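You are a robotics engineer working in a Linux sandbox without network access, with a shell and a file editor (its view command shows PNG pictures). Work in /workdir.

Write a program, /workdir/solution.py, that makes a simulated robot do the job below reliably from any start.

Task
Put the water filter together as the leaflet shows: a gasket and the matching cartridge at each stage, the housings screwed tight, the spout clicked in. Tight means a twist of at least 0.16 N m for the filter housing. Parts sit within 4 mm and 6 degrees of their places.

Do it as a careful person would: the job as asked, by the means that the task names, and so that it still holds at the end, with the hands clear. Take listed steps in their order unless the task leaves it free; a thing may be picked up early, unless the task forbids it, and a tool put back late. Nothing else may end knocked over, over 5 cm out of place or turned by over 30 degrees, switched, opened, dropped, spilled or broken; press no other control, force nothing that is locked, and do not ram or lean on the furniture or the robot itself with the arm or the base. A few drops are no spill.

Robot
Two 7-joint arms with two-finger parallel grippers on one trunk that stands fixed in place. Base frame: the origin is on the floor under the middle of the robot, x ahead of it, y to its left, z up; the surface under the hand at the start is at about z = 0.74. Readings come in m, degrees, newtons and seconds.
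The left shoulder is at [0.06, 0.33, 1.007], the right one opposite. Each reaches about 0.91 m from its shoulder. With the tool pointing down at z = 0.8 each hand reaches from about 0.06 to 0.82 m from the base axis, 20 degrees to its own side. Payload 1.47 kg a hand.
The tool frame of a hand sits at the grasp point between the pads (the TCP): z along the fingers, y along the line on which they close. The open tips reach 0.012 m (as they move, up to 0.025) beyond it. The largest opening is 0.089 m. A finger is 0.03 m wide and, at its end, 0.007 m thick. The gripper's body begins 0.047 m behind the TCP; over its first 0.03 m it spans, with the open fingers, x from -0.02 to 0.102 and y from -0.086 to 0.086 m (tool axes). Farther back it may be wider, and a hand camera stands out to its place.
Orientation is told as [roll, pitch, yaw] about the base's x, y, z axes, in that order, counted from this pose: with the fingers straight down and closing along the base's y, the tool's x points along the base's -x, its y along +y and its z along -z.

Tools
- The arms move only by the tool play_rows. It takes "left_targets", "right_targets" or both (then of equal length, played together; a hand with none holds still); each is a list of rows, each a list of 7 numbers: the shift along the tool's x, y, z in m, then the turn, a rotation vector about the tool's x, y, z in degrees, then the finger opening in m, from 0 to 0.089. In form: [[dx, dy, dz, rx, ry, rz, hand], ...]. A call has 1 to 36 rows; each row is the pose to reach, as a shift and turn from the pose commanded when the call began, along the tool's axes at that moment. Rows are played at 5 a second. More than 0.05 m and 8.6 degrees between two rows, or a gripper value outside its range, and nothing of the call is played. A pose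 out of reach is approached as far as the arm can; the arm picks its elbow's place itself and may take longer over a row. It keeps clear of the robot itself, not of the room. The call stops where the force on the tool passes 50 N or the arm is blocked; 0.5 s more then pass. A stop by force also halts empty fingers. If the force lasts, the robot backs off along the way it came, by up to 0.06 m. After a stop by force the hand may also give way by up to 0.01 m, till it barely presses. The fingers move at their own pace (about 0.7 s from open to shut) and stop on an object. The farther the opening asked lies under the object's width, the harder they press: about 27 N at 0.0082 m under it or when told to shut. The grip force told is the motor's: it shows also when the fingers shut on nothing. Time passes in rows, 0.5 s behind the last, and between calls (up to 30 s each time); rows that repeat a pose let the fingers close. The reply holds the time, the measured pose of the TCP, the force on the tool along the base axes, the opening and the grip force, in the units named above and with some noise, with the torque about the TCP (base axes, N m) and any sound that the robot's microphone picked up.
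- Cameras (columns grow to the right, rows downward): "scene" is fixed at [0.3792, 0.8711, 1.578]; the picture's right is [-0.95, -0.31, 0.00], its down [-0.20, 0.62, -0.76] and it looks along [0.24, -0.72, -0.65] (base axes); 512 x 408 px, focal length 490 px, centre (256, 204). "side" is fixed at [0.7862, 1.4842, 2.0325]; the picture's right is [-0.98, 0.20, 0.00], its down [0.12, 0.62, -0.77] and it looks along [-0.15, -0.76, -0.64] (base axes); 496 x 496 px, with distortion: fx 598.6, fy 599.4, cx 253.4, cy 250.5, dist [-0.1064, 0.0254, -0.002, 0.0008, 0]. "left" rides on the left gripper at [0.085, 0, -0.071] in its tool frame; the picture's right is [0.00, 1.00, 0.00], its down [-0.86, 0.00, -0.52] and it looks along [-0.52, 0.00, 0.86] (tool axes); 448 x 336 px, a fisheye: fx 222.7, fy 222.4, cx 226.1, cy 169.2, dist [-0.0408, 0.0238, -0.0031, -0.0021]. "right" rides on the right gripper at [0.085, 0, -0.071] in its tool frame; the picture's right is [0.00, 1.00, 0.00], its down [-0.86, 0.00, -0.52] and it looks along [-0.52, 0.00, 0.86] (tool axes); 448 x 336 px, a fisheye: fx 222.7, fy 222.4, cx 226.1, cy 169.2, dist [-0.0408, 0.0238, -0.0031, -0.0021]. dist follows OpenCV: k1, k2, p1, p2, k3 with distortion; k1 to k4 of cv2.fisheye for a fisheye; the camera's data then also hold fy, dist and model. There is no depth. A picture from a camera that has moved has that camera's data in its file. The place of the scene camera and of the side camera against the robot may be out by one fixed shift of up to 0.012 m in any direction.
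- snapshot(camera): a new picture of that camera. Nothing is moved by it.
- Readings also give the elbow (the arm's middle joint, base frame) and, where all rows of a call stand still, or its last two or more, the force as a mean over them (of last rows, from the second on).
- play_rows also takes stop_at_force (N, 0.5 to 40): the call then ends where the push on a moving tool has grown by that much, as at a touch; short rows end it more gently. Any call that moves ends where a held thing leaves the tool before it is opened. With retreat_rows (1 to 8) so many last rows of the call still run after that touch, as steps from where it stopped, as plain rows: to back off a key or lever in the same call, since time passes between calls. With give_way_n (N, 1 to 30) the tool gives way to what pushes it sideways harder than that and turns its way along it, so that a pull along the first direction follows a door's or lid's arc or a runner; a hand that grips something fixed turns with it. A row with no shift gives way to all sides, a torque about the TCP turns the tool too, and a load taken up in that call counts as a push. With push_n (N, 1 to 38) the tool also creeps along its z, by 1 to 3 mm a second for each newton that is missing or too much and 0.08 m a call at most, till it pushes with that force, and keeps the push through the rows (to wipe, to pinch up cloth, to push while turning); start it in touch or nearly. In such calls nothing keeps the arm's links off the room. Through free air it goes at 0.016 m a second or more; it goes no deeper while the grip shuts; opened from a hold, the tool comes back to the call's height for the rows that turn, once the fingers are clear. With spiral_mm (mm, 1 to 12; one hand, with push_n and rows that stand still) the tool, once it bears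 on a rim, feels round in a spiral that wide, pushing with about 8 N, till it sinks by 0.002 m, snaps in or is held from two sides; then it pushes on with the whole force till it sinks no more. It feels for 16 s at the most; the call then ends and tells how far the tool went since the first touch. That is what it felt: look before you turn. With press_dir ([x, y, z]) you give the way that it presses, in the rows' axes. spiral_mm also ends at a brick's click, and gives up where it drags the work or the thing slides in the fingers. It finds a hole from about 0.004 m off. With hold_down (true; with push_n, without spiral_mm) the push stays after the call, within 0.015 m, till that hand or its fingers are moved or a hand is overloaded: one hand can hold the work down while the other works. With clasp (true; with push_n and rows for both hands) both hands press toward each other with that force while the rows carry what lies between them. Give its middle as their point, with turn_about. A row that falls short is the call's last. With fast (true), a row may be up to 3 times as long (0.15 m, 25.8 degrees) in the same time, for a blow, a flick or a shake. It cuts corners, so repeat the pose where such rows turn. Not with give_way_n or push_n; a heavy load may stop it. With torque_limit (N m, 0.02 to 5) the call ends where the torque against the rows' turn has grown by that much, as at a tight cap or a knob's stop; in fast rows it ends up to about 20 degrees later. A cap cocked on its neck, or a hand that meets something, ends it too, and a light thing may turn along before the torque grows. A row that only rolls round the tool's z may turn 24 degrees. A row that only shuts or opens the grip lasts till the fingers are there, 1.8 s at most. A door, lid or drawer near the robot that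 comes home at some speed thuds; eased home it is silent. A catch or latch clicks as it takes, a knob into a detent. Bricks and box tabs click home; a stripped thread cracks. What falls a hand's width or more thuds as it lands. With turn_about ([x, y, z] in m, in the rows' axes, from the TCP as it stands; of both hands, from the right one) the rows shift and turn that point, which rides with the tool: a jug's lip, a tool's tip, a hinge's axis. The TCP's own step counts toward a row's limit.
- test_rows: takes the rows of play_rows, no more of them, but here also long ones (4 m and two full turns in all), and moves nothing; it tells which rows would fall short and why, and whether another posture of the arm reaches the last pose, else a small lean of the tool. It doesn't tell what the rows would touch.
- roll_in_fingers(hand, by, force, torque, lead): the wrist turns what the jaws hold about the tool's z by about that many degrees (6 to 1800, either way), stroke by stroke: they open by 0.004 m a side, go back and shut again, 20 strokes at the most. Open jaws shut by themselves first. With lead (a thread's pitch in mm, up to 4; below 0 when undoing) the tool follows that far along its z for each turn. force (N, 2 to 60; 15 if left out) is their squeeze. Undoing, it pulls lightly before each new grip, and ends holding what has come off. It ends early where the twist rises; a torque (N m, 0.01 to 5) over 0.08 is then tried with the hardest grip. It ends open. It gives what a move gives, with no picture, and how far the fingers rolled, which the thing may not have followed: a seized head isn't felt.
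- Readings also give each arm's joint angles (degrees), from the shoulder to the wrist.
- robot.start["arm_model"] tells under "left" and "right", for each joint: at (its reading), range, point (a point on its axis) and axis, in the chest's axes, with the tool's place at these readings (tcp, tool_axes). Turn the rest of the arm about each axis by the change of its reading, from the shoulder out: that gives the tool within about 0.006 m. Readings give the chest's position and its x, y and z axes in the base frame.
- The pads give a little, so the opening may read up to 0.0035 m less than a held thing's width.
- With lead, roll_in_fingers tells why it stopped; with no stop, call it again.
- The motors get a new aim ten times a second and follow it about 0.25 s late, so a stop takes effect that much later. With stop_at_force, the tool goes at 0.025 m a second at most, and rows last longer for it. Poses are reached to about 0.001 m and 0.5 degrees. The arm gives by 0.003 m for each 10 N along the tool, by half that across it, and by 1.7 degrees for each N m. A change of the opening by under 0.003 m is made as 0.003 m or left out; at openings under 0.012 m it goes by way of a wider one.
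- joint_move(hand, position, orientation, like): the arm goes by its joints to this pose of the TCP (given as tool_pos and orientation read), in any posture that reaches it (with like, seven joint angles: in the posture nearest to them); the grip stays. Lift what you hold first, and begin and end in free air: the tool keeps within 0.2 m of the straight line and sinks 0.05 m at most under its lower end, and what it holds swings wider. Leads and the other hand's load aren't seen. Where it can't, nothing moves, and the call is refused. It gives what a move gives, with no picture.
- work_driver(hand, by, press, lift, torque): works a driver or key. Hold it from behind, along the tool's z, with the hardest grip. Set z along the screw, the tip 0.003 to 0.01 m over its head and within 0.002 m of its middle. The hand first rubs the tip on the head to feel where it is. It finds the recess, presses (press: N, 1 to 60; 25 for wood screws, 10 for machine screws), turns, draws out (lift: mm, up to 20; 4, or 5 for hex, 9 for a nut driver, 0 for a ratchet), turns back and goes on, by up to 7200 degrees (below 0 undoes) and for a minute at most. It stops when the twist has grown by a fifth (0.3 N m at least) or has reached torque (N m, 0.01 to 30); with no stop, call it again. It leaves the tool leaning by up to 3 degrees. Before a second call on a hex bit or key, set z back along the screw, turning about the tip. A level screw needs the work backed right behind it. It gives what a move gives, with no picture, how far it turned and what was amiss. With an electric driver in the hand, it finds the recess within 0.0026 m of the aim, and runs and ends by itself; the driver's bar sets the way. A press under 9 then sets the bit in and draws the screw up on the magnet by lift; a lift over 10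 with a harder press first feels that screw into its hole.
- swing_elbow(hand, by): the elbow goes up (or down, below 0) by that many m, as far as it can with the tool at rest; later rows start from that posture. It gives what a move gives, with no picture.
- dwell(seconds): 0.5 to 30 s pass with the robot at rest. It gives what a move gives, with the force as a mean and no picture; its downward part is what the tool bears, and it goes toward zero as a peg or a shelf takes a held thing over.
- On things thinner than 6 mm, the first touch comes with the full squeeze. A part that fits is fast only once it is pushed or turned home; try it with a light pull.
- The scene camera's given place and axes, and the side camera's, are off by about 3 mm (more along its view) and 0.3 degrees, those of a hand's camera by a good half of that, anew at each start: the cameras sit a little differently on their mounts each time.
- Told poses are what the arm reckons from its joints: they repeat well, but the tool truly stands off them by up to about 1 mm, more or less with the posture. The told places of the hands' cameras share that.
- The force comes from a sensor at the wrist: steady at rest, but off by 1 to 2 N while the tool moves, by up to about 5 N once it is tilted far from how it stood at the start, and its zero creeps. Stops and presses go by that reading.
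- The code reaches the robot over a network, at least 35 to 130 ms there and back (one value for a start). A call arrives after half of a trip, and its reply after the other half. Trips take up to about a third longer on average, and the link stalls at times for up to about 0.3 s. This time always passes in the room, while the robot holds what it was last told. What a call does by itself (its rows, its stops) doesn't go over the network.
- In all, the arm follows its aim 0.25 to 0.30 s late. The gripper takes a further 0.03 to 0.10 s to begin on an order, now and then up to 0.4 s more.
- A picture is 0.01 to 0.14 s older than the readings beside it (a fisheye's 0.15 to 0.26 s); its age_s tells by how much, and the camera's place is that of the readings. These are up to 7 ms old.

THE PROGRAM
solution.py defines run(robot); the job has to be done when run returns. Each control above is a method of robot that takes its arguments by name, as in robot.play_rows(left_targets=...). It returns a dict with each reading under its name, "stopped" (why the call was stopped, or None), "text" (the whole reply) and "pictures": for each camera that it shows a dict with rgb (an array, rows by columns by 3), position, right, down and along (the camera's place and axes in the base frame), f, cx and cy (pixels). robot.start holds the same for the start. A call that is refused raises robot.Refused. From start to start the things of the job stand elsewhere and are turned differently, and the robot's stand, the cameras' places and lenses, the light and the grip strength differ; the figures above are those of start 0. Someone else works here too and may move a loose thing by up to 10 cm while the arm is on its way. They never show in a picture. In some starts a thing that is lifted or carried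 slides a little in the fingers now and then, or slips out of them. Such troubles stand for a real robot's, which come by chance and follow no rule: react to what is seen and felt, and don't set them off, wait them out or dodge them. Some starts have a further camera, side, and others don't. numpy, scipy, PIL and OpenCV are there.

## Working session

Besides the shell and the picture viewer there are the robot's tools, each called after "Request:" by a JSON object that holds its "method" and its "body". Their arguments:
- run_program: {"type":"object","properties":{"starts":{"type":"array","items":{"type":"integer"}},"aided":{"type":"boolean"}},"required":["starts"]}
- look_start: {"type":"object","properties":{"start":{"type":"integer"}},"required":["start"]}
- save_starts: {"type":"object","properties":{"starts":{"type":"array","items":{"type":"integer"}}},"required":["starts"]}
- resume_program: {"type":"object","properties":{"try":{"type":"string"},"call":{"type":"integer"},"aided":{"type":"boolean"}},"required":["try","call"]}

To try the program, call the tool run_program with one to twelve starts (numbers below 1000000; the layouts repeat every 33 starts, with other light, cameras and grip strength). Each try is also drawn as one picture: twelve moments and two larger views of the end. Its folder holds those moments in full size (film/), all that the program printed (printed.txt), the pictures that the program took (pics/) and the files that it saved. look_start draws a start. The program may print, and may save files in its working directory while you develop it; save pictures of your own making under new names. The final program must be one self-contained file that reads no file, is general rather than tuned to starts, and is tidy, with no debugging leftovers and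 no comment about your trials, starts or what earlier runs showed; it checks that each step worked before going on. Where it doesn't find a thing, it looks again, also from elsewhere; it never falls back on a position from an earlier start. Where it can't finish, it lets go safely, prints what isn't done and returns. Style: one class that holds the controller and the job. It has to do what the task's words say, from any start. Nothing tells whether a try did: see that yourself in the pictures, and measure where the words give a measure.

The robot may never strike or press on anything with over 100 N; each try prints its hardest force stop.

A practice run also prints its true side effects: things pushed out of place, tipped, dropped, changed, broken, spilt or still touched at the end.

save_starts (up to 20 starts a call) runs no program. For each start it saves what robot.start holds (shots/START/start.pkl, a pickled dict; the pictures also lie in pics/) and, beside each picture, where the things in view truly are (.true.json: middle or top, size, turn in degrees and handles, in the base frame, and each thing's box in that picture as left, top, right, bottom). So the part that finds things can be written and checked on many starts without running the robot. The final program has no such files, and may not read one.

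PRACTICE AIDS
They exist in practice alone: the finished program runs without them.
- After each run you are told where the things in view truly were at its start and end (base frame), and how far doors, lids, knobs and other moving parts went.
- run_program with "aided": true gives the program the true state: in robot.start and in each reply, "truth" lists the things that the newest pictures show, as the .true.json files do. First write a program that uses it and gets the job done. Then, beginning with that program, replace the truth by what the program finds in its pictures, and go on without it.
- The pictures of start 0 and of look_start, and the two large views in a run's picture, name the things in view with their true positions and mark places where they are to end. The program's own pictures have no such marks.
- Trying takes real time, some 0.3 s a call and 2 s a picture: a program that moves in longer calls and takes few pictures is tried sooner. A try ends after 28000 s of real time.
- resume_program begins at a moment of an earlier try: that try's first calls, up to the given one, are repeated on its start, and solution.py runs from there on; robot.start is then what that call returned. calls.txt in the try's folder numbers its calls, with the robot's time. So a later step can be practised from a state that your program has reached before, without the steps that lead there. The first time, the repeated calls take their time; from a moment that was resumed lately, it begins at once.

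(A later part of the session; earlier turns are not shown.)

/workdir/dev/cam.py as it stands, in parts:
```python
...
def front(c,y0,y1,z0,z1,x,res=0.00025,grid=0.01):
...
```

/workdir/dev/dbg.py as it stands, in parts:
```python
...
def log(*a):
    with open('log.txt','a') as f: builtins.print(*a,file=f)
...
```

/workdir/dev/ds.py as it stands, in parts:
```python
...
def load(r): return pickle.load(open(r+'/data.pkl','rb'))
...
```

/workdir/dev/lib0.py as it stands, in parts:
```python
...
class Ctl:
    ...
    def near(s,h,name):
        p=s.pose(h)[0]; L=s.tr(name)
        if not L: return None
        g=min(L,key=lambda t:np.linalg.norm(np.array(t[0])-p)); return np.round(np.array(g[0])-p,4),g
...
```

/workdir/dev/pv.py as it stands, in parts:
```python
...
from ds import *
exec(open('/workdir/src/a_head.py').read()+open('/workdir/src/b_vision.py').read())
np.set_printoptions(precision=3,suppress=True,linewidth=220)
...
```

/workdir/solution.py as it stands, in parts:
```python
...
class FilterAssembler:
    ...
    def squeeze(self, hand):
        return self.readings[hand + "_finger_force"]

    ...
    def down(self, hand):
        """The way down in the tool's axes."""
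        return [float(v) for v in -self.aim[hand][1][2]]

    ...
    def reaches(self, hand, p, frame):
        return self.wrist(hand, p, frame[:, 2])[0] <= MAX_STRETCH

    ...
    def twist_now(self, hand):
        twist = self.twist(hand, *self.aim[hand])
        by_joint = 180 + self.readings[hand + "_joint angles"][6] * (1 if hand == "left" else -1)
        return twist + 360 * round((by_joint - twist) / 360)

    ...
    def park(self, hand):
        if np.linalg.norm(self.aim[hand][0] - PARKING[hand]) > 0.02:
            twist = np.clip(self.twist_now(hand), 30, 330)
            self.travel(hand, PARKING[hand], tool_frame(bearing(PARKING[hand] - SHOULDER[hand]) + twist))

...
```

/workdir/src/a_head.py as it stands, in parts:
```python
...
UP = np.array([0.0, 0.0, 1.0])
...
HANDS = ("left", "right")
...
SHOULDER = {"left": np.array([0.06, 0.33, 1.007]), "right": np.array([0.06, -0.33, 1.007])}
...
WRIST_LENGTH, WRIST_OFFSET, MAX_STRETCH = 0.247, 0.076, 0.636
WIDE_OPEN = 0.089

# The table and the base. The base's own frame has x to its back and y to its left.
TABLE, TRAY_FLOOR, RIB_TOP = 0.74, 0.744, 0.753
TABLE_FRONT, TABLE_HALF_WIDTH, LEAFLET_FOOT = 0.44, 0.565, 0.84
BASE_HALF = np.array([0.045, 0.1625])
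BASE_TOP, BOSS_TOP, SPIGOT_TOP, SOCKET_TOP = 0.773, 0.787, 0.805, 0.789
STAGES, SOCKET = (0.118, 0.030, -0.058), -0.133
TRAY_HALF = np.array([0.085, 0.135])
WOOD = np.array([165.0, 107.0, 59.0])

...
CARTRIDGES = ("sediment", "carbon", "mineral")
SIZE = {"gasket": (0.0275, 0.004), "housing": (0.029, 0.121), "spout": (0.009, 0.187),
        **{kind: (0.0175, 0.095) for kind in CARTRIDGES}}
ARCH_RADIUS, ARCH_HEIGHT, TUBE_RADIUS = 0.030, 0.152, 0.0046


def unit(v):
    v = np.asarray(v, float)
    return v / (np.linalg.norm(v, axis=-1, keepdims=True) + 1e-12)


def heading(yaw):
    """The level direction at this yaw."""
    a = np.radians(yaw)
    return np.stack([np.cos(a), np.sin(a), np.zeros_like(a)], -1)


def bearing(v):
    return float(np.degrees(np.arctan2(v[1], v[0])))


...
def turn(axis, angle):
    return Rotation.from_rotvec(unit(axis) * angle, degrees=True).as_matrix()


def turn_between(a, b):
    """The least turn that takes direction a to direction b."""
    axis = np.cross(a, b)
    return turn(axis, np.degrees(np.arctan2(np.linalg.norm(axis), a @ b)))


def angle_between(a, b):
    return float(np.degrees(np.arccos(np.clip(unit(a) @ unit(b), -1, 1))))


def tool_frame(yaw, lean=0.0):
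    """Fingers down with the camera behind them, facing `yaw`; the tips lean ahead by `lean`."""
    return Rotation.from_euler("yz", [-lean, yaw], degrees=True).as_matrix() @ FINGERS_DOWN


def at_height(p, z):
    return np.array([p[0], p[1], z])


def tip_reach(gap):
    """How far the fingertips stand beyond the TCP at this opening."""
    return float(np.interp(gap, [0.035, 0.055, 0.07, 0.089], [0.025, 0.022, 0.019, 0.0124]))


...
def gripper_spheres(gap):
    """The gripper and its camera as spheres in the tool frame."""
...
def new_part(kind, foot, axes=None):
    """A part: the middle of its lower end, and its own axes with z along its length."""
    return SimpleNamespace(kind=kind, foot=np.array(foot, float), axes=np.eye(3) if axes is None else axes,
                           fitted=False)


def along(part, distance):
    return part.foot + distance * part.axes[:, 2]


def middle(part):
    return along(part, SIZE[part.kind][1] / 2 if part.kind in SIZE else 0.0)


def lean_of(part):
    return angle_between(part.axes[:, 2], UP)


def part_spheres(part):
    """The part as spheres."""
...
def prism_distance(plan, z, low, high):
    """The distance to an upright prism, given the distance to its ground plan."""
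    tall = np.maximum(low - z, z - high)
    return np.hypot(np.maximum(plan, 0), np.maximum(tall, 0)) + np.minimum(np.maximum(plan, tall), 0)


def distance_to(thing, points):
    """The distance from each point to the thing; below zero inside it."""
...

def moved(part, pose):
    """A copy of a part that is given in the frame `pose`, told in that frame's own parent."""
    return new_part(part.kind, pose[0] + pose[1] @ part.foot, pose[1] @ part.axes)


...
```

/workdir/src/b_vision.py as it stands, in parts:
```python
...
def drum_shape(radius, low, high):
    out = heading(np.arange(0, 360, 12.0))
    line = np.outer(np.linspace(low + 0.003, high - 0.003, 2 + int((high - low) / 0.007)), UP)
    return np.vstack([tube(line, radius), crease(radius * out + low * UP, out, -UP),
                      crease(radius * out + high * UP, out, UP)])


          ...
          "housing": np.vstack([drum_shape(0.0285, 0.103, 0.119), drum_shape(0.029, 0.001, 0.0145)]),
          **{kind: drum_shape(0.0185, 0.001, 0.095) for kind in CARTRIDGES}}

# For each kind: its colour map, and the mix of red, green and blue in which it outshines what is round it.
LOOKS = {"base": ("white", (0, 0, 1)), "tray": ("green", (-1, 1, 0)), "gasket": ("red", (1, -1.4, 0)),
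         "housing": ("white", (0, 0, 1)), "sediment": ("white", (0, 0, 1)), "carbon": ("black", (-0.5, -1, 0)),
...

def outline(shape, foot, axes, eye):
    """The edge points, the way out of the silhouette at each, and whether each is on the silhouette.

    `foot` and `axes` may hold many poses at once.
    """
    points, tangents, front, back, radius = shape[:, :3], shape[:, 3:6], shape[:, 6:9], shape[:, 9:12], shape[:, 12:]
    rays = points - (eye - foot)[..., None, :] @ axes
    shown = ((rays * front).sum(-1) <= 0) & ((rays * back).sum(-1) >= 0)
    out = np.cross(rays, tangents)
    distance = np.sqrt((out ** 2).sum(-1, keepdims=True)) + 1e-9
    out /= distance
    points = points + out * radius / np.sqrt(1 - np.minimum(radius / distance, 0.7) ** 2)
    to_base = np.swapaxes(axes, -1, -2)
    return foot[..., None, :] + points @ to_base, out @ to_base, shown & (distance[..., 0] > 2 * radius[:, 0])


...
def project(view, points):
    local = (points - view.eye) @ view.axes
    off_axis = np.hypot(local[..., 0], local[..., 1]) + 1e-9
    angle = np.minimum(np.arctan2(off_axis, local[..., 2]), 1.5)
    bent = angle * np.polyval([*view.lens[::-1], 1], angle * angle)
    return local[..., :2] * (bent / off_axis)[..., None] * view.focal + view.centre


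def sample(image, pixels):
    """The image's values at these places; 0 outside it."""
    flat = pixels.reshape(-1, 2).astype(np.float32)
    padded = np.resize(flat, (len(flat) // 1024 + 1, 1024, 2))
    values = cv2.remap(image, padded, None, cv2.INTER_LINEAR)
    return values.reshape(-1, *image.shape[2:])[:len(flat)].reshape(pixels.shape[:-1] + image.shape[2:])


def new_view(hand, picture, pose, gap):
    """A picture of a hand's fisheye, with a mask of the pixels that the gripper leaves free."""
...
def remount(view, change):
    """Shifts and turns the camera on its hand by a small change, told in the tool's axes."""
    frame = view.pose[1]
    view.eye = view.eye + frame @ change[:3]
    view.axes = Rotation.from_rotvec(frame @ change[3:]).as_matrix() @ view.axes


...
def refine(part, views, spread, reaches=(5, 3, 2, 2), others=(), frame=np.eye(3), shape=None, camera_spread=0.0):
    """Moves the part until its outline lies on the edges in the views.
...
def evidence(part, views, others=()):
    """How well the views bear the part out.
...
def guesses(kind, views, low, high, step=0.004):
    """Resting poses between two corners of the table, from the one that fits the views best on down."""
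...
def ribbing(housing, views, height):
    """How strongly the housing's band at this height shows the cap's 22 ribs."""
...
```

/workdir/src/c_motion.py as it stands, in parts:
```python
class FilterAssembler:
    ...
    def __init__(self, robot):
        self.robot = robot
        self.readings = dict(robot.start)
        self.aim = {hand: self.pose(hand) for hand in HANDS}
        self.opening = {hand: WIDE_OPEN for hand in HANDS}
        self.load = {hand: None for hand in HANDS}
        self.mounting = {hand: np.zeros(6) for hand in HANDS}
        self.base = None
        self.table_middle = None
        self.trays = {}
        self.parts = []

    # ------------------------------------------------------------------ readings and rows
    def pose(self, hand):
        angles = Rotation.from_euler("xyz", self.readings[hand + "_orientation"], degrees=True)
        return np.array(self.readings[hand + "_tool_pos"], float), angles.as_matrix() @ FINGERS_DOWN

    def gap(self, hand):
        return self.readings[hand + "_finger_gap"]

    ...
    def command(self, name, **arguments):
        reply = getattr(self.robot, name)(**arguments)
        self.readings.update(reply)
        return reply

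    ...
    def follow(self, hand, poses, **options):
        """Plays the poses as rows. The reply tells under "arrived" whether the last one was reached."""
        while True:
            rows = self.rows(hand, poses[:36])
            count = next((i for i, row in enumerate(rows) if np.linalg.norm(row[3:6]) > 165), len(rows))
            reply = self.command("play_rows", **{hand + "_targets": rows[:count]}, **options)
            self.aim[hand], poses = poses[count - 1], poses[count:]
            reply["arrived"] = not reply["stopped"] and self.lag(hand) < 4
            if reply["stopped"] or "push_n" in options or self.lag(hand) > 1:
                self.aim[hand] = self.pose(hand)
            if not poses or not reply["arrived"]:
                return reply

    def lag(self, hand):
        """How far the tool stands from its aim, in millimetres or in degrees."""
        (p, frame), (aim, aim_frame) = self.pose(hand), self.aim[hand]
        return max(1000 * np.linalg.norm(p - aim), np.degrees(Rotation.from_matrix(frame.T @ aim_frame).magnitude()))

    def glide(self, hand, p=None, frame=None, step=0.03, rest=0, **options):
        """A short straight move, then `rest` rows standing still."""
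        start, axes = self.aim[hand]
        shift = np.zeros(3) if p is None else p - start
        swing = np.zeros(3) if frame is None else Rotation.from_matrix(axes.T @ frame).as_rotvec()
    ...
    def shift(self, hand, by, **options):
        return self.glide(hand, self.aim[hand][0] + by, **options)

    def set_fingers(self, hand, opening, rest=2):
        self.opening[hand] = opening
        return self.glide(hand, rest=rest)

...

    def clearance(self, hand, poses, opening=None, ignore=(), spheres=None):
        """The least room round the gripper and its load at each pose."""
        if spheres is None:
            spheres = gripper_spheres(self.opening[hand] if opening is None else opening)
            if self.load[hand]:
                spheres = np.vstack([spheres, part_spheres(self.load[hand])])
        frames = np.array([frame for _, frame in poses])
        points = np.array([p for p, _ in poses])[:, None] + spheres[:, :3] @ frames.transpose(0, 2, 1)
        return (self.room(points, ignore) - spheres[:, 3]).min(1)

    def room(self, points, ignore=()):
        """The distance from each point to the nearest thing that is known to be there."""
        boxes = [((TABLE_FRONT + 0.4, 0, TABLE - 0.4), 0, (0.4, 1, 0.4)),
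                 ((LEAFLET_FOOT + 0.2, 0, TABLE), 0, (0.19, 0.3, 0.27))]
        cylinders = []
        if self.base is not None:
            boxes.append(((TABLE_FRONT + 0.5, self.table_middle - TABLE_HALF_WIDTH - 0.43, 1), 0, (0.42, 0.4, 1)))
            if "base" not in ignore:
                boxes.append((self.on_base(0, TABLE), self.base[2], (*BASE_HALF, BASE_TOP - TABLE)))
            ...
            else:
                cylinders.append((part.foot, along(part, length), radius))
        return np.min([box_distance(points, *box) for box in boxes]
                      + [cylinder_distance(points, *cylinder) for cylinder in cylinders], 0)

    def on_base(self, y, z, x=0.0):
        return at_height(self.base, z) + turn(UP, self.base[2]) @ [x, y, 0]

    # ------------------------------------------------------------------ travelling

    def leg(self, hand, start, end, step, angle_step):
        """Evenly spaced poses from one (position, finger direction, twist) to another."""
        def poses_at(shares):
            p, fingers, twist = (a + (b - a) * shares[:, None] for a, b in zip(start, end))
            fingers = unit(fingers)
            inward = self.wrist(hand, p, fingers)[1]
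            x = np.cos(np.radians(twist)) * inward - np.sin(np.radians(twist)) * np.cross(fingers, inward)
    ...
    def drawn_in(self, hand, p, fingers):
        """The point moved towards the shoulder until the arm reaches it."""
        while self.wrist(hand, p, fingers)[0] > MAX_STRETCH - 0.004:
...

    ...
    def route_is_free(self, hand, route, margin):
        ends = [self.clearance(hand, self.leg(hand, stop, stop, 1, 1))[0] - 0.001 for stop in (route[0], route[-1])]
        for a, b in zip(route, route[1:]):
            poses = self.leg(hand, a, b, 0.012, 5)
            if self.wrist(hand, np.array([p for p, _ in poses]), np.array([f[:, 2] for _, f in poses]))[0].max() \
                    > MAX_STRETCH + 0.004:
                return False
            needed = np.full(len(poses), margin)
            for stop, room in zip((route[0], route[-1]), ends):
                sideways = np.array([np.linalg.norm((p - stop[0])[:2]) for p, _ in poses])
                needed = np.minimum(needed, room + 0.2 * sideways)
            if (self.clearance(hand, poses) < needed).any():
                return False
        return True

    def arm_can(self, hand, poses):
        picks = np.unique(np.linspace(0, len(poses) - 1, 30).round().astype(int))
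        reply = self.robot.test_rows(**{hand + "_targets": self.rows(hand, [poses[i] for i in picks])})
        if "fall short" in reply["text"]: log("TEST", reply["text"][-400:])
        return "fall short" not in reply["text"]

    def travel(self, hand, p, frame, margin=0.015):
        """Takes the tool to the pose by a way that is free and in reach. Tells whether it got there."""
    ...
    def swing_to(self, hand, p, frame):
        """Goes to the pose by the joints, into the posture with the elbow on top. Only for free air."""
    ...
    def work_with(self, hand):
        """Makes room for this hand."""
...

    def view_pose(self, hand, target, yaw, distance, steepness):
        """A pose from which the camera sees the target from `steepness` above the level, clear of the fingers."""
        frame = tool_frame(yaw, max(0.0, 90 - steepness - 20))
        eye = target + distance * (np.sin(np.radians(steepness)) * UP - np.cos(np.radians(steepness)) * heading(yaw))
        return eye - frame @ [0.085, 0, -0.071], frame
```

```bash
cd /workdir && python3 - <<'E'
import re
a=open('src/a_head.py').read()
a=a.replace('''    return SimpleNamespace(kind=kind, foot=np.array(foot, float), axes=np.eye(3) if axes is None else axes,
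                           fitted=False)
''','''    return SimpleNamespace(kind=kind, foot=np.array(foot, float), axes=np.eye(3) if axes is None else axes)
''')
a=a[:a.index('def moved(part, pose):')]+'''def pose_of(part):
    return part.foot, part.axes


def chained(outer, inner):
    """The pose `inner`, which is given in the frame `outer`, told in that frame's own parent."""
    return outer[0] + outer[1] @ inner[0], outer[1] @ inner[1]


def inverse(pose):
    return -pose[1].T @ pose[0], pose[1].T


def moved(part, pose):
    return new_part(part.kind, *chained(pose, pose_of(part)))
'''
a=a.replace('''ARCH_RADIUS, ARCH_HEIGHT, TUBE_RADIUS = 0.030, 0.152, 0.0046
''','''ARCH_RADIUS, ARCH_HEIGHT, TUBE_RADIUS = 0.030, 0.152, 0.0046
COUNT = {"tray": 2, "housing": 3, "gasket": 3, **dict.fromkeys(CARTRIDGES, 1), "spout": 1}

# The height of a part's foot: where it hovers over its place, and where it comes to rest there.
HEIGHTS = {"gasket": (0.835, BASE_TOP), "housing": (0.896, 0.7835), "spout": (0.808, 0.7735),
           **dict.fromkeys(CARTRIDGES, (0.822, BOSS_TOP))}
TIGHT_HEIGHT, TIGHT_TORQUE, THREAD_PITCH = 0.7775, 0.25, 2

# The fingers' opening round a part, the opening asked to hold it, and its width between them.
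OPENINGS = {"gasket": (0.063, 0.032, 0.033), "housing": (0.075, 0.04, 0.056), "spout": (0.04, 0.0, 0.009),
            **dict.fromkeys(CARTRIDGES, (0.048, 0.02, 0.035))}
''')
a=a.replace('''TRAY_HALF = np.array([0.085, 0.135])
''','''TRAY_HALF, SPOUT_HOLDER = np.array([0.085, 0.135]), np.array([-0.050, 0.044, 0.003])
''')
a=a.replace('''        **{kind: (0.0175, 0.095) for kind in CARTRIDGES}}
ARCH''','''        **dict.fromkeys(CARTRIDGES, (0.0175, 0.095))}
ARCH''')
open('src/a_head.py','w').write(a)

b=open('src/b_vision.py').read()
b=b.replace('"gasket": ("red", (1, -1.4, 0))','"gasket": ("red", (0.5, -1.25, 0))')
b=re.sub(r"        part\.dbg=.*\n","",b)
b=b.replace('''

def outline(shape''','''
# The least share of its outline with an edge on it, and the least contrast, that prove a thing to be there.
PROOF = {"base": (0.4, 0.2), "tray": (0.4, 0.2), "gasket": (0.55, 0.4), "housing": (0.38, 0.12), "spout": (0.45, 0.0),
         **dict.fromkeys(CARTRIDGES, (0.55, 0.4))}


def outline(shape''')
b=b.replace('**{kind: drum_shape(0.0185, 0.001, 0.095) for kind in CARTRIDGES}}','**dict.fromkeys(CARTRIDGES, drum_shape(0.0185, 0.001, 0.095))}')
open('src/b_vision.py','w').write(b)

c=open('src/c_motion.py').read()
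c=c.replace('''        self.base = None
        self.table_middle = None
        self.trays = {}
        self.parts = []
''','''        self.table_middle = 0.0
        self.base = None
        self.loose = []
        self.fitted = []
''')
i=c.index('    def room(self'); j=c.index('    # ------------------------------------------------------------------ travelling')
c=c[:i]+'''    def room(self, points, ignore=None):
        """The distance from each point to the table, the leaflet, the fridge or the nearest known thing."""
        x, y, z = np.moveaxis(points - [0, self.table_middle, 0], -1, 0)
        furniture = [prism_distance(TABLE_FRONT - x, z, 0, TABLE),
                     prism_distance(np.maximum(LEAFLET_FOOT + 0.01 - x, abs(y) - 0.35), z, 0, TABLE + 0.27),
                     prism_distance(np.maximum(TABLE_FRONT + 0.08 - x, y + TABLE_HALF_WIDTH + 0.03), z, 0, 2)]
        return np.min(furniture + [distance_to(thing, points) for thing in self.things(ignore)], 0)

    def things(self, but=None):
        """Everything that is known to stand on the table."""
        fitted = [moved(part, pose_of(self.base)) for part in self.fitted if part is not but]
        return [thing for thing in (self.base, *self.loose) if thing and thing is not but] + fitted

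    def on_base(self, y, z, x=0.0):
        return self.base.foot + self.base.axes @ [x, y, z - TABLE]

'''+c[j:]
i=c.index('    def clearance(self'); j=c.index('    def room(self')
c=c[:i]+'''    def clearance(self, poses, spheres, ignore=None):
        """The least room round these spheres, which ride with the tool, at each pose."""
        frames = np.array([frame for _, frame in poses])
        points = np.array([p for p, _ in poses])[:, None] + spheres[:, :3] @ frames.transpose(0, 2, 1)
        return (self.room(points, ignore) - spheres[:, 3]).min(1)

    def bulk(self, hand):
        """The gripper and its load as spheres."""
        if self.load[hand]:
            return np.vstack([gripper_spheres(self.gap(hand)), part_spheres(self.load[hand])])
        return gripper_spheres(self.opening[hand])

'''+c[j:]
c=c.replace('''        ends = [self.clearance(hand, self.leg(hand, stop, stop, 1, 1))[0] - 0.001 for stop in (route[0], route[-1])]
''','''        bulk = self.bulk(hand)
        ends = [self.clearance(self.leg(hand, stop, stop, 1, 1), bulk)[0] - 0.001 for stop in (route[0], route[-1])]
''').replace('self.clearance(hand, poses) < needed','self.clearance(poses, bulk) < needed')
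c=c.replace('''        if "fall short" in reply["text"]: log("TEST", reply["text"][-400:])
''','')
c=c.replace('''            reply["arrived"] = not reply["stopped"] and self.lag(hand) < 4
            if reply["stopped"] or "push_n" in options or self.lag(hand) > 1:
                self.aim[hand] = self.pose(hand)
            if not poses or not reply["arrived"]:
                return reply
''','''            reply["arrived"] = not reply["stopped"] and self.lag(hand) < 4
            if reply["stopped"] or "push_n" in options or self.lag(hand) > 1.5:
                self.aim[hand] = self.pose(hand)
            self.check_load(hand, reply)
            if reply["stopped"] and not options:
                raise RuntimeError(f"the {hand} arm was stopped: {reply['stopped']}")
            if not poses or not reply["arrived"]:
                return reply

    def check_load(self, hand, reply):
        part = self.load[hand]
        if part and ("held thing left" in (reply["stopped"] or "") or self.gap(hand) < 0.5 * sum(OPENINGS[part.kind][1:]) - 0.002):
            self.load[hand] = None
            raise RuntimeError(f"the {part.kind} slipped out of the fingers")
''')
c=c.replace('''    def set_fingers(self''','''    def settle(self, hand, p, frame):
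        """Goes to a pose nearby, and makes up for what the arm misses it by."""
        self.glide(hand, p, frame, step=0.015, rest=2)
        for _ in range(3):
            miss = p - self.pose(hand)[0]
            if np.linalg.norm(miss) < 0.0003:
                break
            self.shift(hand, miss, rest=2)

    def set_fingers(self''')
open('src/c_motion.py','w').write(c)
E
cat > src/d_seeing.py <<'E'

    # ------------------------------------------------------------------ seeing

    def look(self, hand):
        picture = self.command("snapshot", camera=hand)["pictures"][hand]
        view = new_view(hand, picture, self.pose(hand), self.gap(hand))
        remount(view, self.mounting[hand])
        return view

    def look_from(self, hand, p, frame):
        """The view from this pose in a list, which is empty if the hand can't get there."""
        self.work_with(hand)
        return [self.look(hand)] if self.travel(hand, self.drawn_in(hand, p, frame[:, 2]), frame) else []

    def look_at(self, hand, target, yaw, distance, steepness):
        """Looks at the target from `steepness` above the level, clear of the fingers."""
        frame = tool_frame(yaw, max(0.0, 70 - steepness))
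        eye = target + distance * (np.sin(np.radians(steepness)) * UP - np.cos(np.radians(steepness)) * heading(yaw))
        return self.look_from(hand, eye - frame @ CAMERA_PLACE, frame)

    def held(self, hand):
        """The hand's load where it is now."""
        return moved(self.load[hand], self.pose(hand))

    def occluders(self, part):
        return self.things(part) + [self.held(hand) for hand in HANDS if self.load[hand]]

    def borne_out(self, part, views, others):
        if not views:
            return False
        share, support, contrast = evidence(part, views, others)
        return share > 0.15 and support > PROOF[part.kind][0] and contrast > PROOF[part.kind][1]

    def known(self, kind):
        return [thing for thing in self.loose if thing.kind == kind]

    def forget(self, part):
        self.loose = [thing for thing in self.loose if thing is not part]

    def rest(self, part):
        """Lets a round part that seems about upright stand on what is under it."""
        if lean_of(part) < 6:
            trays = [tray for tray in self.known("tray") if distance_to(tray, at_height(part.foot, TABLE)) < 0.001]
            levels = (TRAY_FLOOR, RIB_TOP, BASE_TOP) if trays else (TABLE, BASE_TOP)
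            part.foot = at_height(middle(part), min(levels, key=lambda z: abs(z - part.foot[2])))
            part.axes = trays[0].axes if trays else np.eye(3)

    def locate(self, part, views):
        """Fits a resting thing to the views, and tells whether it is really there."""
        others = self.occluders(part)
        if part.kind in ("base", "tray"):
            refine(part, views, (0.004, 0.004, 0, 0, 0, 2), (6, 3, 2, 2), others)
        elif part.kind == "spout":
            refine(part, views, (0.002, 0.002, 0.0005, 1, 1, 3), (3, 2, 2), others)
        else:
            if len(views) > 1:
                refine(part, views, (0.005, 0.005, 0.003, 4, 4, 6), others=others)
                self.rest(part)
            refine(part, views, (0.003, 0.003, 0.0002, 0, 0, 3 * (lean_of(part) > 45)), others=others)
        return self.borne_out(part, views, others)

    def crowds(self, part):
        """Whether the thing would lie where another one is."""
        if part.kind == "tray":
            return any(distance_to(thing, part.foot) < 0.05 for thing in (self.base, *self.known("tray")))
        spheres = part_spheres(part)
        return any(np.linalg.norm(middle(thing) - middle(part)) < 0.02
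                   or (distance_to(thing, spheres[:, :3]) - spheres[:, 3]).min() < -0.004
                   for thing in self.things() if thing.kind != "tray")

    def candidates(self, kind, scans):
        """Where a thing of this kind may be, each with the views that show the place."""
        if kind == "spout":
            for tray, (views, low, high) in product(self.known("tray"), scans):
                if (low < tray.foot[:2]).all() and (tray.foot[:2] < high).all():
                    yield moved(new_part(kind, SPOUT_HOLDER, turn([0, -1, 0], 2)), pose_of(tray)), views
        found = [(score, part, views) for views, low, high in scans for score, part in guesses(kind, views, low, high)]
        tried = []
        for _, part, views in sorted(found, key=lambda entry: -entry[0])[:150]:
            if len(tried) < 12 and not self.crowds(part) and all(np.linalg.norm(middle(part) - p) > 0.008 for p in tried):
                tried.append(middle(part))
                yield part, views

    def take_stock(self, scans):
        """Checks the known things against the scans, and looks in them for the missing ones."""
        for thing, (views, low, high) in product(list(self.loose), scans):
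            if (low < thing.foot[:2]).all() and (thing.foot[:2] < high).all() and not self.locate(thing, views):
                self.forget(thing)
        for kind in COUNT:
            for part, views in self.candidates(kind, scans) if self.missing(kind) else ():
                if self.locate(part, views) and not self.crowds(part):
                    if kind == "housing" and lean_of(part) > 45 and ribbing(part, views, 0.009) > ribbing(part, views, 0.112):
                        part = new_part(kind, along(part, SIZE[kind][1]), part.axes * [1, -1, -1])
                        self.locate(part, views)
                    self.loose.append(part)
                if not self.missing(kind):
                    break

    def missing(self, kind):
        return COUNT[kind] - sum(thing.kind == kind for thing in (*self.loose, *self.fitted, *self.load.values()) if thing)

    def scan(self, offset, yaws=(15, 55, 95), distance=0.34):
        """Views of one part of the table from several sides, and the corners of that part."""
        y = self.table_middle + offset
        hand, side = ("left", 1) if y > 0 else ("right", -1)
        centre = np.array([0.70 if offset else 0.62, y, 0.77])
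        views = [view for yaw in yaws for view in self.look_at(hand, centre, side * yaw, distance, 62)]
        if len(views) < 2:
            raise RuntimeError("the table can't be looked over")
        return views, np.array([TABLE_FRONT + 0.02, y - 0.2]), np.array([LEAFLET_FOOT + 0.02, y + 0.2])

    def search(self, kind, near):
        """Looks over the table, first round `near`, till all things of this kind are found."""
        offsets = sorted((-0.35, 0, 0.35), key=lambda offset: abs(self.table_middle + offset - near[1]))
        for manner, offset in product(({}, {"yaws": (0, 35, 75, 120), "distance": 0.3}), offsets):
            if self.missing(kind):
                self.take_stock([self.scan(offset, **manner)])
        if not self.known(kind):
            raise RuntimeError(f"no {kind} is to be found")

    def find_base(self, hand):
        self.base, fitted, self.fitted = None, self.fitted, []
        try:
            for y, yaw in ((0.1, 0), (0.2, -20), (0.0, 20)):
                side = np.sign(SHOULDER[hand][1])
                views = self.look_from(hand, np.array([0.48, side * y, 1.03]), tool_frame(side * yaw, 12))
                for _, base in guesses("base", views, (0.5, -0.25), (0.8, 0.25))[:3] if views else ():
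                    refine(base, views, (0.01, 0.01, 0, 0, 0, 3), (8, 5))
                    if self.locate(base, views):
                        self.base = base
                        return views
            raise RuntimeError("the filter's base is not to be found")
        finally:
            self.fitted = fitted if self.base else []

    def calibrate(self, hand):
        """Finds the base, and how the camera really sits on the hand, by turning the hand over the base."""
        views = self.find_base(hand)
        self.table_middle = self.base.foot[1]
        side = np.sign(SHOULDER[hand][1])
        p = np.array([self.base.foot[0] - 0.025, self.table_middle + side * 0.05, 0.925])
        frames = [tool_frame(bearing(p - SHOULDER[hand]) + 180 + side * twist) for twist in range(160, -161, -80)]
        views += self.look_from(hand, p, frames[0])
        views += [self.look(hand) for frame in frames[1:] if self.swing_to(hand, p, frame)]
        self.mounting[hand] += refine(self.base, views, (0.01, 0.01, 0.0007, 0.2, 0.2, 3), (8, 5, 3, 2, 2), camera_spread=1)
        self.base = new_part("base", at_height(self.base.foot, TABLE), turn(UP, bearing(self.base.axes[:, 0])))
        if len(views) < 4 or not self.borne_out(self.base, views, ()):
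            raise RuntimeError(f"the {hand} camera doesn't agree with its hand")

    def read_labels(self):
        """The cartridge that each stage takes, by the coloured marks on the base's front."""
        for view in self.look_at("left", self.on_base(STAGES[1], 0.757, -BASE_HALF[0]), 0, 0.22, 40):
            marks = np.array([[self.on_base(stage + y, z, -BASE_HALF[0]) for y in (0.029, 0.033) for z in (0.756, 0.76)]
                              for stage in STAGES])
            black, blue = (sample(view.maps[colour], project(view, marks)).mean(1) for colour in ("black", "blue"))
            if min(black.max(), blue.max()) > 0.5 and black.argmax() != blue.argmax():
                return [{black.argmax(): "carbon", blue.argmax(): "mineral"}.get(i, "sediment") for i in range(3)]
        return list(CARTRIDGES)

    def survey(self):
        scans = []
        for hand, offset in (("right", -0.35), ("left", 0.35)):
            self.calibrate(hand)
            scans.append(self.scan(offset))
        self.take_stock(scans)
        self.cartridges = self.read_labels()
E
python3 - <<'E'
c=open('/workdir/src/c_motion.py').read()
i=c.index('\n    def view_pose(')
c=c[:i]
open('/workdir/src/c_motion.py','w').write(c)
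a=open('/workdir/src/a_head.py').read()
a=a.replace("WIDE_OPEN = 0.089\n","WIDE_OPEN, CAMERA_PLACE = 0.089, np.array([0.085, 0.0, -0.071])\n")
open('/workdir/src/a_head.py','w').write(a)
E
tail -20 src/c_motion.py
```

```text
        like = [-side * bearing(p - SHOULDER[hand]), 25, 0, 90, 0, 65, side * (self.twist(hand, p, frame) - 180)]
        angles = Rotation.from_matrix(frame @ FINGERS_DOWN).as_euler("xyz", degrees=True)
        try:
            reply = self.command("joint_move", hand=hand, position=[float(v) for v in p],
                                 orientation=[float(v) for v in angles], like=[float(v) for v in like])
        except self.robot.Refused:
            return False
        self.aim[hand] = (p, frame)
        if reply["stopped"] or self.lag(hand) > 1:
            self.aim[hand] = self.pose(hand)
        return not reply["stopped"]

    def park(self, hand):
        if np.linalg.norm(self.aim[hand][0] - PARKING[hand]) > 0.02:
            twist = np.clip(self.twist_now(hand), 30, 330)
            self.travel(hand, PARKING[hand], tool_frame(bearing(PARKING[hand] - SHOULDER[hand]) + twist))

    def work_with(self, hand):
        """Makes room for this hand."""
        self.park(HANDS[1 - HANDS.index(hand)])
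```

```bash
cd /workdir && python3 - <<'E'
d=open('src/d_seeing.py').read()
i=d.index('    def find_base('); j=d.index('    def calibrate(')
d=d[:i]+'''    def find_base(self, hand):
        side = np.sign(SHOULDER[hand][1])
        for y, yaw in ((0.1, 0), (0.2, -20), (0.0, 20)):
            views = self.look_from(hand, np.array([0.48, side * y, 1.03]), tool_frame(side * yaw, 12))
            for _, base in guesses("base", views, (0.5, -0.25), (0.8, 0.25))[:3] if views else ():
                refine(base, views, (0.01, 0.01, 0, 0, 0, 3), (8, 5, 3, 2))
                if self.borne_out(base, views, ()):
                    self.base = base
                    return views
        raise RuntimeError("the filter's base is not to be found")

    def check_base(self, hand):
        """Fits the base anew to what this hand sees, which also takes out most of the arm's own error."""
        if not self.locate(self.base, [self.look(hand)]):
            self.find_base(hand)
            raise RuntimeError("the base is not where it was")

    def inspect_load(self, hand):
        """Finds how the load really sits in the fingers."""
        part, view, pose = self.held(hand), self.look(hand), self.pose(hand)
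        refine(part, [view], (0.004, 0.0005, 0.003, 0.7, 4, 0.5), (8, 5, 3, 2), self.things(), pose[1])
        if self.borne_out(part, [view], self.things()):
            self.load[hand] = moved(part, inverse(pose))

'''+d[j:]
d=d.replace('''            trays = [tray for tray in self.known("tray") if distance_to(tray, at_height(part.foot, TABLE)) < 0.001]
            levels = (TRAY_FLOOR, RIB_TOP, BASE_TOP) if trays else (TABLE, BASE_TOP)
            part.foot = at_height(middle(part), min(levels, key=lambda z: abs(z - part.foot[2])))
            part.axes = trays[0].axes if trays else np.eye(3)
''','''            tray = self.tray_under(part.foot)
            levels = (TRAY_FLOOR, RIB_TOP) if tray else (TABLE, BASE_TOP)
            part.foot = at_height(middle(part), min(levels, key=lambda z: abs(z - part.foot[2])))
            part.axes = tray.axes if tray else np.eye(3)
''').replace('''    def rest(self, part):''','''    def tray_under(self, p):
        return next((tray for tray in self.known("tray") if distance_to(tray, at_height(p, TABLE)) < 0.001), None)

    def rest(self, part):''')
open('src/d_seeing.py','w').write(d)
a=open('src/a_head.py').read()
a=a.replace('''

def unit(v):''','''
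# Ways to hold a part: how far under its top, and how far the fingers lean from its axis.
TOP_LEANS = (0, 10, -10, 18, -18, 25, -25)
SIDE_HOLDS = [(drop, way * lean) for drop, lean in ((0.025, 45), (0.03, 60), (0.04, 75), (0.04, 90), (0.06, 90), (0.06, 105))
              for way in (1, -1)]
HOLDS = {"gasket": [(0.002, lean) for lean in (0, 8, 15, 20)], "spout": [(0.015, lean) for lean in TOP_LEANS[:3]],
         "housing": [(0.012, lean) for lean in TOP_LEANS] + SIDE_HOLDS,
         **dict.fromkeys(CARTRIDGES, [(0.005, lean) for lean in TOP_LEANS] + SIDE_HOLDS)}


def unit(v):''')
open('src/a_head.py','w').write(a)
E
cat > src/e_handling.py <<'E'

    # ------------------------------------------------------------------ choosing grips

    def effort(self, hand, poses, opening, ignore):
        """How awkward these poses of the tool are; infinite if one is out of reach or touches something."""
        if not all(self.reaches(hand, *pose) for pose in poses):
            return np.inf
        room = self.clearance(poses, gripper_spheres(opening), ignore).min()
        twist = self.twist(hand, *poses[0])
        return (np.inf if room < 0.0015 else 2500 * max(0.0, 0.012 - room)) \
            + 0.02 * abs(twist - self.twist_now(hand)) + 0.3 * max(0.0, abs(twist - 180) - 160)

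    def grip(self, part, drop, spin, lean):
        """The pose of the tool in the part's frame, with the fingertips clear of what the part rests on."""
        frame = tool_frame(spin, lean)
        point = np.array([-0.012 * (part.kind == "spout"), 0, SIZE[part.kind][1] - drop])
        p, axes = chained(pose_of(part), (point, frame))
        height = p[2] - (TRAY_FLOOR if self.tray_under(p) else TABLE) - 0.002 - 0.015 * abs(axes[2, 0])
        depth = tip_reach(OPENINGS[part.kind][2]) - height / max(-axes[2, 2], 0.1)
        return point - np.clip(depth, 0.0175 * (part.kind == "gasket"), 0.021) * frame[:, 2], frame

    def placements(self, hand, load, berth, steepest):
        """The poses of the tool that put this load at the berth, the handiest first."""
        rise, found = berth.hover - berth.foot[2], []
        if angle_between(load.axes[:, 2], -UP) <= steepest:
            for spin in (0,) if load.kind == "spout" else range(0, 360, 15):
                p, frame = chained((berth.foot, berth.axes @ turn(UP, spin)), inverse(pose_of(load)))
                effort = self.effort(hand, [(p, frame), (p + rise * UP, frame)], OPENINGS[load.kind][0], berth.support)
                found += [(effort, (p, frame))] * (effort < np.inf)
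        return [pose for _, pose in sorted(found, key=lambda entry: entry[0])]

    def plans(self, part, berth, steepest):
        """The hands and grips that take the part to the berth, the handiest first."""
        keyed = part.kind == "spout" or part.kind == "gasket" and abs(part.foot[2] - RIB_TOP) < 0.002
        found = []
        for hand, (drop, lean) in product(HANDS, HOLDS[part.kind]):
            picks = []
            for spin in range(0, 360, 180 if keyed else 15) if abs(lean) <= steepest else ():
                grip = self.grip(part, drop, spin, lean)
                p, frame = chained(pose_of(part), grip)
                if frame[2, 2] < -0.68 and abs(frame[2, 1]) < 0.3:
                    effort = self.effort(hand, [(p, frame), (p + 0.02 * UP, frame)], OPENINGS[part.kind][0], part)
                    effort += 0.4 * abs(lean) + 40 * abs(frame[2, 1]) + 30 * np.linalg.norm(p - SHOULDER[hand])
                    picks += [(effort, hand, grip)] * (effort < np.inf)
            if picks and self.placements(hand, moved(new_part(part.kind, 0 * UP), inverse(picks[0][2])), berth, steepest):
                found += sorted(picks, key=lambda entry: entry[0])[:2]
        return [(hand, grip) for _, hand, grip in sorted(found, key=lambda entry: entry[0])]

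    def berth(self, kind, y):
        """The place of a part on the base."""
        hover, seat = HEIGHTS[kind]
        return SimpleNamespace(kind=kind, y=y, foot=self.on_base(y, seat), axes=self.base.axes, hover=hover, support=self.base)

    def free_spots(self, kind):
        """Places on the table in front of the base where a part can stand, and both hands can reach it."""
        spots = [np.array([TABLE_FRONT + 0.085, y, TABLE]) for y in (0, -0.08, 0.08, -0.15, 0.15, -0.22, 0.22)]
        return [SimpleNamespace(kind=kind, foot=p, axes=np.eye(3), hover=TABLE + 0.03, support=None) for p in spots
                if min(distance_to(thing, p + 0.01 * UP) for thing in self.things()) > 0.05]

    # ------------------------------------------------------------------ taking and carrying

    def approach(self, hand, part, grip, back):
        """Stands `back` behind the grip and looks at the part once more. Tells whether the hand got there."""
        p, frame = chained(pose_of(part), grip)
        views = self.look_from(hand, p - back * frame[:, 2], frame)
        if views and not self.locate(part, views):
            self.forget(part)
            raise RuntimeError(f"the {part.kind} is not where it was")
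        return bool(views)

    def close_on(self, hand, kind, p, frame):
        """Puts the open fingers round a part, and shuts them."""
        _, shut, width = OPENINGS[kind]
        self.settle(hand, p - 0.035 * frame[:, 2], frame)
        if self.shift(hand, 0.035 * frame[:, 2], step=0.005, rest=1, stop_at_force=6)["stopped"]:
            raise RuntimeError(f"the fingers met something on their way to the {kind}")
        self.set_fingers(hand, shut, rest=4)
        if abs(self.gap(hand) - width) > 0.005:
            self.set_fingers(hand, OPENINGS[kind][0])
            raise RuntimeError(f"the fingers missed the {kind}")

    def fetch(self, berth):
        """Picks up a part for the berth, with a grip that serves there or else at a free spot. Gives the hand."""
        kind = berth.kind
        if not self.known(kind):
            self.search(kind, self.last_seen)
        parts = sorted(self.known(kind), key=lambda part: (lean_of(part) > 45, np.linalg.norm(part.foot - berth.foot)))
        goals = [(berth, 26)] + [(spot, 110) for spot in self.free_spots(kind)[:2]]
        for (goal, steepest), part in product(goals, parts):
            self.last_seen = part.foot
            for hand, grip in self.plans(part, goal, steepest)[:5]:
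                self.opening[hand] = OPENINGS[kind][0]
                if self.approach(hand, part, grip, 0.13) and self.approach(hand, part, grip, 0.06) \
                        and self.arm_can(hand, [chained(pose_of(part), grip)]):
                    self.forget(part)
                    self.close_on(hand, kind, *chained(pose_of(part), grip))
                    self.load[hand] = moved(new_part(kind, 0 * UP), inverse(grip))
                    self.shift(hand, (0.06 if kind == "spout" else 0.02) * UP, step=0.01)
                    return hand
        raise RuntimeError(f"there is no way to take the {kind}")

    def upright_at(self, hand, foot, frame=None):
        """The pose of the tool, near `frame`, at which its load stands upright with its foot at this place."""
        frame = self.aim[hand][1] if frame is None else frame
        frame = turn_between(frame @ self.load[hand].axes[:, 2], UP) @ frame
        return foot - frame @ self.load[hand].foot, frame

    def hover(self, hand, berth):
        """Holds the load right over its berth. Tells whether this grip allows that."""
        for _, frame in self.placements(hand, self.load[hand], berth, 32)[:4]:
            if berth.kind != "gasket":
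                spots = sorted(self.free_spots(berth.kind), key=lambda spot: abs(spot.foot[1] - berth.foot[1]))
                if not spots or not self.travel(hand, *self.upright_at(hand, spots[0].foot + 0.025 * UP, frame)):
                    continue
                self.glide(hand, rest=1)
                self.inspect_load(hand)
            if self.travel(hand, *self.upright_at(hand, at_height(berth.foot, berth.hover), frame)):
                self.glide(hand, rest=1)
                self.check_base(hand)
                self.settle(hand, *self.upright_at(hand, self.on_base(berth.y, berth.hover)))
                return True
        return False

    def lower(self, hand, z, step=0.002):
        """Lowers the load till its foot is at this height or it touches. Gives the height of its foot."""
        self.shift(hand, (z - self.held(hand).foot[2]) * UP, step=step, rest=1, stop_at_force=4)
        return self.held(hand).foot[2]

    def let_go(self, hand):
        """Opens the fingers and draws them off the part. Gives the part."""
        part, self.load[hand] = self.held(hand), None
        self.set_fingers(hand, OPENINGS[part.kind][0], rest=3)
        self.withdraw(hand)
        return part

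    def withdraw(self, hand, back=0.06):
        p, frame = self.aim[hand]
        self.glide(hand, self.drawn_in(hand, p - back * frame[:, 2], frame[:, 2]), step=0.012, rest=1)

    def set_down(self, hand):
        """Stands the load on a free spot of the table."""
        for spot in self.free_spots(self.load[hand].kind):
            for p, frame in self.placements(hand, self.load[hand], spot, 115)[:3]:
                if self.travel(hand, p + 0.025 * UP, frame):
                    self.glide(hand, rest=1)
                    self.inspect_load(hand)
                    self.glide(hand, *self.upright_at(hand, spot.foot + 0.015 * UP), rest=1)
                    self.lower(hand, TABLE - 0.015)
                    self.loose.append(new_part(spot.kind, at_height(self.let_go(hand).foot, TABLE)))
                    return
        raise RuntimeError("there is no place to put the part down")

    def bring(self, berth):
        """Gets a part to hover over the berth, taking a new hold on the way if need be. Gives the hand."""
        for _ in range(3):
            hand = next((hand for hand in HANDS if self.load[hand]), None) or self.fetch(berth)
            self.last_seen = berth.foot
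            if self.hover(hand, berth):
                return hand
            self.set_down(hand)
        raise RuntimeError(f"the {berth.kind} can't be brought to its place")
E
cat > src/f_job.py <<'E'

    # ------------------------------------------------------------------ the job

    def add_fitted(self, kind, y, z):
        self.fitted.append(new_part(kind, [0, y, z - TABLE]))

    def seen_on_base(self, hand, kind, y, z):
        """The part that is expected at this place as the hand's camera sees it; None if it doesn't."""
        part, views = new_part(kind, self.on_base(y, z), self.base.axes), [self.look(hand)]
        others = [thing for thing in self.things() if np.linalg.norm(thing.foot - part.foot) > 0.001]
        refine(part, views, (0.003, 0.003, 0.004, 8, 8, 1), (8, 5, 3, 2), others)
        return part if self.borne_out(part, views, others) else None

    def feel_in(self, hand):
        self.glide(hand, rest=4, push_n=8, spiral_mm=5, press_dir=self.down(hand))
        return self.held(hand).foot[2]

    def fit_gasket(self, y):
        hand = self.bring(self.berth("gasket", y))
        self.lower(hand, BOSS_TOP + 0.007, step=0.005)
        self.glide(hand, rest=2)
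        self.inspect_load(hand)
        self.settle(hand, *self.upright_at(hand, self.on_base(y, BOSS_TOP + 0.007)))
        spheres, (p, frame) = gripper_spheres(self.gap(hand)), self.pose(hand)
        tips = p[2] + (spheres[:, :3] @ frame[2] - spheres[:, 3]).min()
        self.lower(hand, self.held(hand).foot[2] - (tips - BASE_TOP - 0.003))
        self.let_go(hand)
        ring = self.seen_on_base(hand, "gasket", y, BASE_TOP)
        if not ring:
            raise RuntimeError("the gasket is not on its stage")
        self.add_fitted("gasket", y, BASE_TOP)

    def fit_cartridge(self, kind, y):
        hand = self.bring(self.berth(kind, y))
        z = self.lower(hand, BOSS_TOP - 0.008)
        if z > BOSS_TOP + 0.008:
            z = self.feel_in(hand)
        if z > BOSS_TOP + 0.008:
            raise RuntimeError("the cartridge doesn't go over its spigot")
        self.let_go(hand)
        self.add_fitted(kind, y, BOSS_TOP)
        self.seen_on_base(hand, kind, y, BOSS_TOP)

    def fit_housing(self, y):
        berth = self.berth("housing", y)
        hand = self.bring(berth)
        z = self.lower(hand, BOSS_TOP + 0.012, step=0.005)
        if z < BOSS_TOP + 0.014:
            z = self.lower(hand, BASE_TOP - 0.002)
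        if z > BOSS_TOP + 0.005:
            raise RuntimeError("the housing doesn't go over its stage")
        self.let_go(hand)
        self.add_fitted("housing", y, berth.foot[2])
        self.seen_on_base(hand, "housing", y, berth.foot[2])

    def screw_housing(self, y):
        z = HEIGHTS["housing"][1] + SIZE["housing"][1] - 0.012
        hand = min(HANDS, key=lambda hand: np.linalg.norm(self.on_base(y, z) - SHOULDER[hand]))
        frame = tool_frame(bearing(self.on_base(y, z) - SHOULDER[hand]) + 270)
        self.work_with(hand)
        self.opening[hand] = OPENINGS["housing"][0]
        if not self.travel(hand, self.on_base(y, z + 0.05), frame):
            raise RuntimeError("the housing is out of reach")
        self.check_base(hand)
        self.close_on(hand, "housing", self.on_base(y, z), frame)
        reply = self.command("roll_in_fingers", hand=hand, by=1800, force=20, torque=TIGHT_TORQUE, lead=THREAD_PITCH)
        self.aim[hand], self.opening[hand] = self.pose(hand), OPENINGS["housing"][0]
        self.withdraw(hand)
        self.seen_on_base(hand, "housing", y, HEIGHTS["housing"][1])

    def fit_spout(self):
        berth = self.berth("spout", SOCKET)
        hand = self.bring(berth)
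        z = self.lower(hand, berth.foot[2] - 0.005)
        if z > SOCKET_TOP - 0.005:
            z = self.feel_in(hand)
        if z > SOCKET_TOP - 0.005:
            raise RuntimeError("the spout doesn't go into its socket")
        self.glide(hand, rest=4, push_n=20, press_dir=self.down(hand))
        self.let_go(hand)
        self.add_fitted("spout", SOCKET, berth.foot[2])
        self.seen_on_base(hand, "spout", SOCKET, berth.foot[2])

    def recover(self):
        """Takes the hands up and away from whatever went wrong."""
        for hand in HANDS:
            if self.aim[hand][0][2] < 1.0:
                if self.load[hand]:
                    self.shift(hand, max(0.0, HEIGHTS[self.load[hand].kind][0] - self.held(hand).foot[2]) * UP, step=0.01)
                else:
                    self.withdraw(hand, 0.08)

    def attempt(self, step, *arguments):
        for _ in range(5):
            try:
                return step(*arguments)
            except RuntimeError as error:
                trouble = error
                print(f"Trying again: {error}.")
                self.recover()
        raise trouble

    def assemble(self):
        self.last_seen = np.zeros(3)
        self.attempt(self.survey)
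        for y in STAGES[::-1]:
            self.attempt(self.fit_gasket, y)
        for kind, y in list(zip(self.cartridges, STAGES))[::-1]:
            self.attempt(self.fit_cartridge, kind, y)
        for y in STAGES:
            self.attempt(self.fit_housing, y)
            self.attempt(self.screw_housing, y)
        self.attempt(self.fit_spout)
        for hand in HANDS:
            self.park(hand)
E
cat > dev/dbg2.py <<'E'


import pickle, builtins, time, traceback, re
def log(*a):
    with open('log.txt','a') as f: builtins.print(*a,file=f)
np.set_printoptions(precision=1,suppress=True,linewidth=200)
def mm(v): return '['+' '.join('%.1f'%(1000*x) for x in np.atleast_1d(v))+']'
def print(*a): log('!!',*a); builtins.print(*a)
class Dbg(FilterAssembler):
    def __init__(s,robot):
        super().__init__(robot); s.views=[]; s.tag=''; s.truth=[]; s.ncall=0; s.tv=0
    def t(s): return '%d/%d'%(s.readings['time_s'],s.ncall)
    def command(s,name,**k):
        r=super().command(name,**k); s.ncall+=1
        if name=='snapshot':
            s.truth=r.get('truth') or []; h=k['camera']
            p=dict(r['pictures'][h]); p['rgb']=cv2.imencode('.png',p['rgb'])[1]
            s.views.append(dict(tag=s.tag,hand=h,pic=p,pose=s.pose(h),gap=s.gap(h),truth=s.truth,mount=s.mounting[h].copy(),load=s.load[h] and vars(s.load[h]).copy(),things=[vars(t).copy() for t in s.things()],t=s.t()))
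        heard=[l for l in r['text'].split('\n') if l.startswith('heard')]
        if heard: log('  ',s.t(),name,heard)
        if r['stopped'] and 'changed by as much' not in r['stopped']: log('  ',s.t(),name,'STOP',r['stopped'][:160])
        if name=='roll_in_fingers': log('  ',s.t(),'rolled',r['fingers rolled'],r['strokes'],mm(s.pose(k['hand'])[0]))
        return r
    def err(s,part):
        T=[t for t in s.truth if part.kind in t['name']]
        if not T: return 'no truth'
        c=middle(part)
        if part.kind=='spout': c=c-0.028*part.axes[:,0]
        t=min(T,key=lambda t:np.linalg.norm(np.array(t['centre'])-c)); e=c-t['centre']
        if part.kind in('base','tray'): e[2]=0
        return 'err %s tilt %.1f/%s'%(mm(e),lean_of(part),t['tilt'])+(' yaw %.1f/%s'%(bearing(part.axes[:,0]),t['yaw']+90) if part.kind in('base','tray','spout') else '')
    def borne_out(s,part,views,others):
        ok=super().borne_out(part,views,others)
        if views: log('    ','v%d'%(len(s.views)-1),part.kind,'OK' if ok else 'NO',len(views),'ev %.2f %.2f %.2f'%evidence(part,views,others),mm(middle(part)),s.err(part))
        return ok
    def arm_can(s,hand,poses):
        ok=super().arm_can(hand,poses); s.ncall+=1
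        if not ok: log('   arm cannot',hand,mm(poses[-1][0]),poses[-1][1][:,2],'twist %d'%s.twist(hand,*poses[-1]))
        return ok
    def travel(s,hand,p,frame,**k):
        ok=super().travel(hand,p,frame,**k)
        if not ok: log('   TRAVEL FAILED',hand,mm(p),frame[:,2],'lag %.1f'%s.lag(hand))
        return ok
    def attempt(s,step,*a):
        s.tag=step.__name__+str(a); log(s.t(),s.tag,'cpu %d'%time.process_time()); return super().attempt(step,*a)
    def close_on(s,hand,kind,p,frame):
        try: super().close_on(hand,kind,p,frame)
        finally: log('  ',s.t(),'grip',hand,kind,'lean %d twist %d'%(angle_between(frame[:,2],-UP),s.twist(hand,p,frame)),'gap',s.gap(hand),s.squeeze(hand),'miss',mm(s.pose(hand)[0]-p))
    def lower(s,hand,z,**k):
        r=super().lower(hand,z,**k); log('  ',s.t(),'lower to',mm(z),'got',mm(s.held(hand).foot),'F',s.readings[hand+'_wrist_force'],'gap',s.gap(hand),s.squeeze(hand),'lean %d twist %d'%(angle_between(s.aim[hand][1][:,2],-UP),s.twist_now(hand))); return r
    def feel_in(s,hand):
        r=super().feel_in(hand); log('  ',s.t(),'FEEL',mm(s.held(hand).foot)); return r
    def inspect_load(s,hand):
        a=s.load[hand]; super().inspect_load(hand); b=s.load[hand]
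        log('     in hand change',mm(b.foot-a.foot),np.degrees(Rotation.from_matrix(b.axes@a.axes.T).as_rotvec()))
    def set_down(s,hand):
        log('  ',s.t(),'SET DOWN'); return super().set_down(hand)
    def scan(s,*a,**k):
        log('  ',s.t(),'scan',a,k); return super().scan(*a,**k)
def run(robot):
    s=Dbg(robot); t0=time.time()
    try: s.assemble(); log('DONE')
    except Exception: log(traceback.format_exc()); builtins.print('FAILED')
    finally: log(s.t(),'real %d'%(time.time()-t0)); pickle.dump(s.views,open('views.pkl','wb'))
E
cat > dev/mk.sh <<'E'
#!/bin/bash
cd /workdir; cat src/[a-f]_*.py "$@" > solution.py && python3 -m pyflakes solution.py 2>/dev/null; python3 -c "import ast;ast.parse(open('/workdir/solution.py').read())"; wc -l solution.py
E
chmod +x dev/mk.sh; dev/mk.sh dev/dbg2.py
```

```text
1272 solution.py
```

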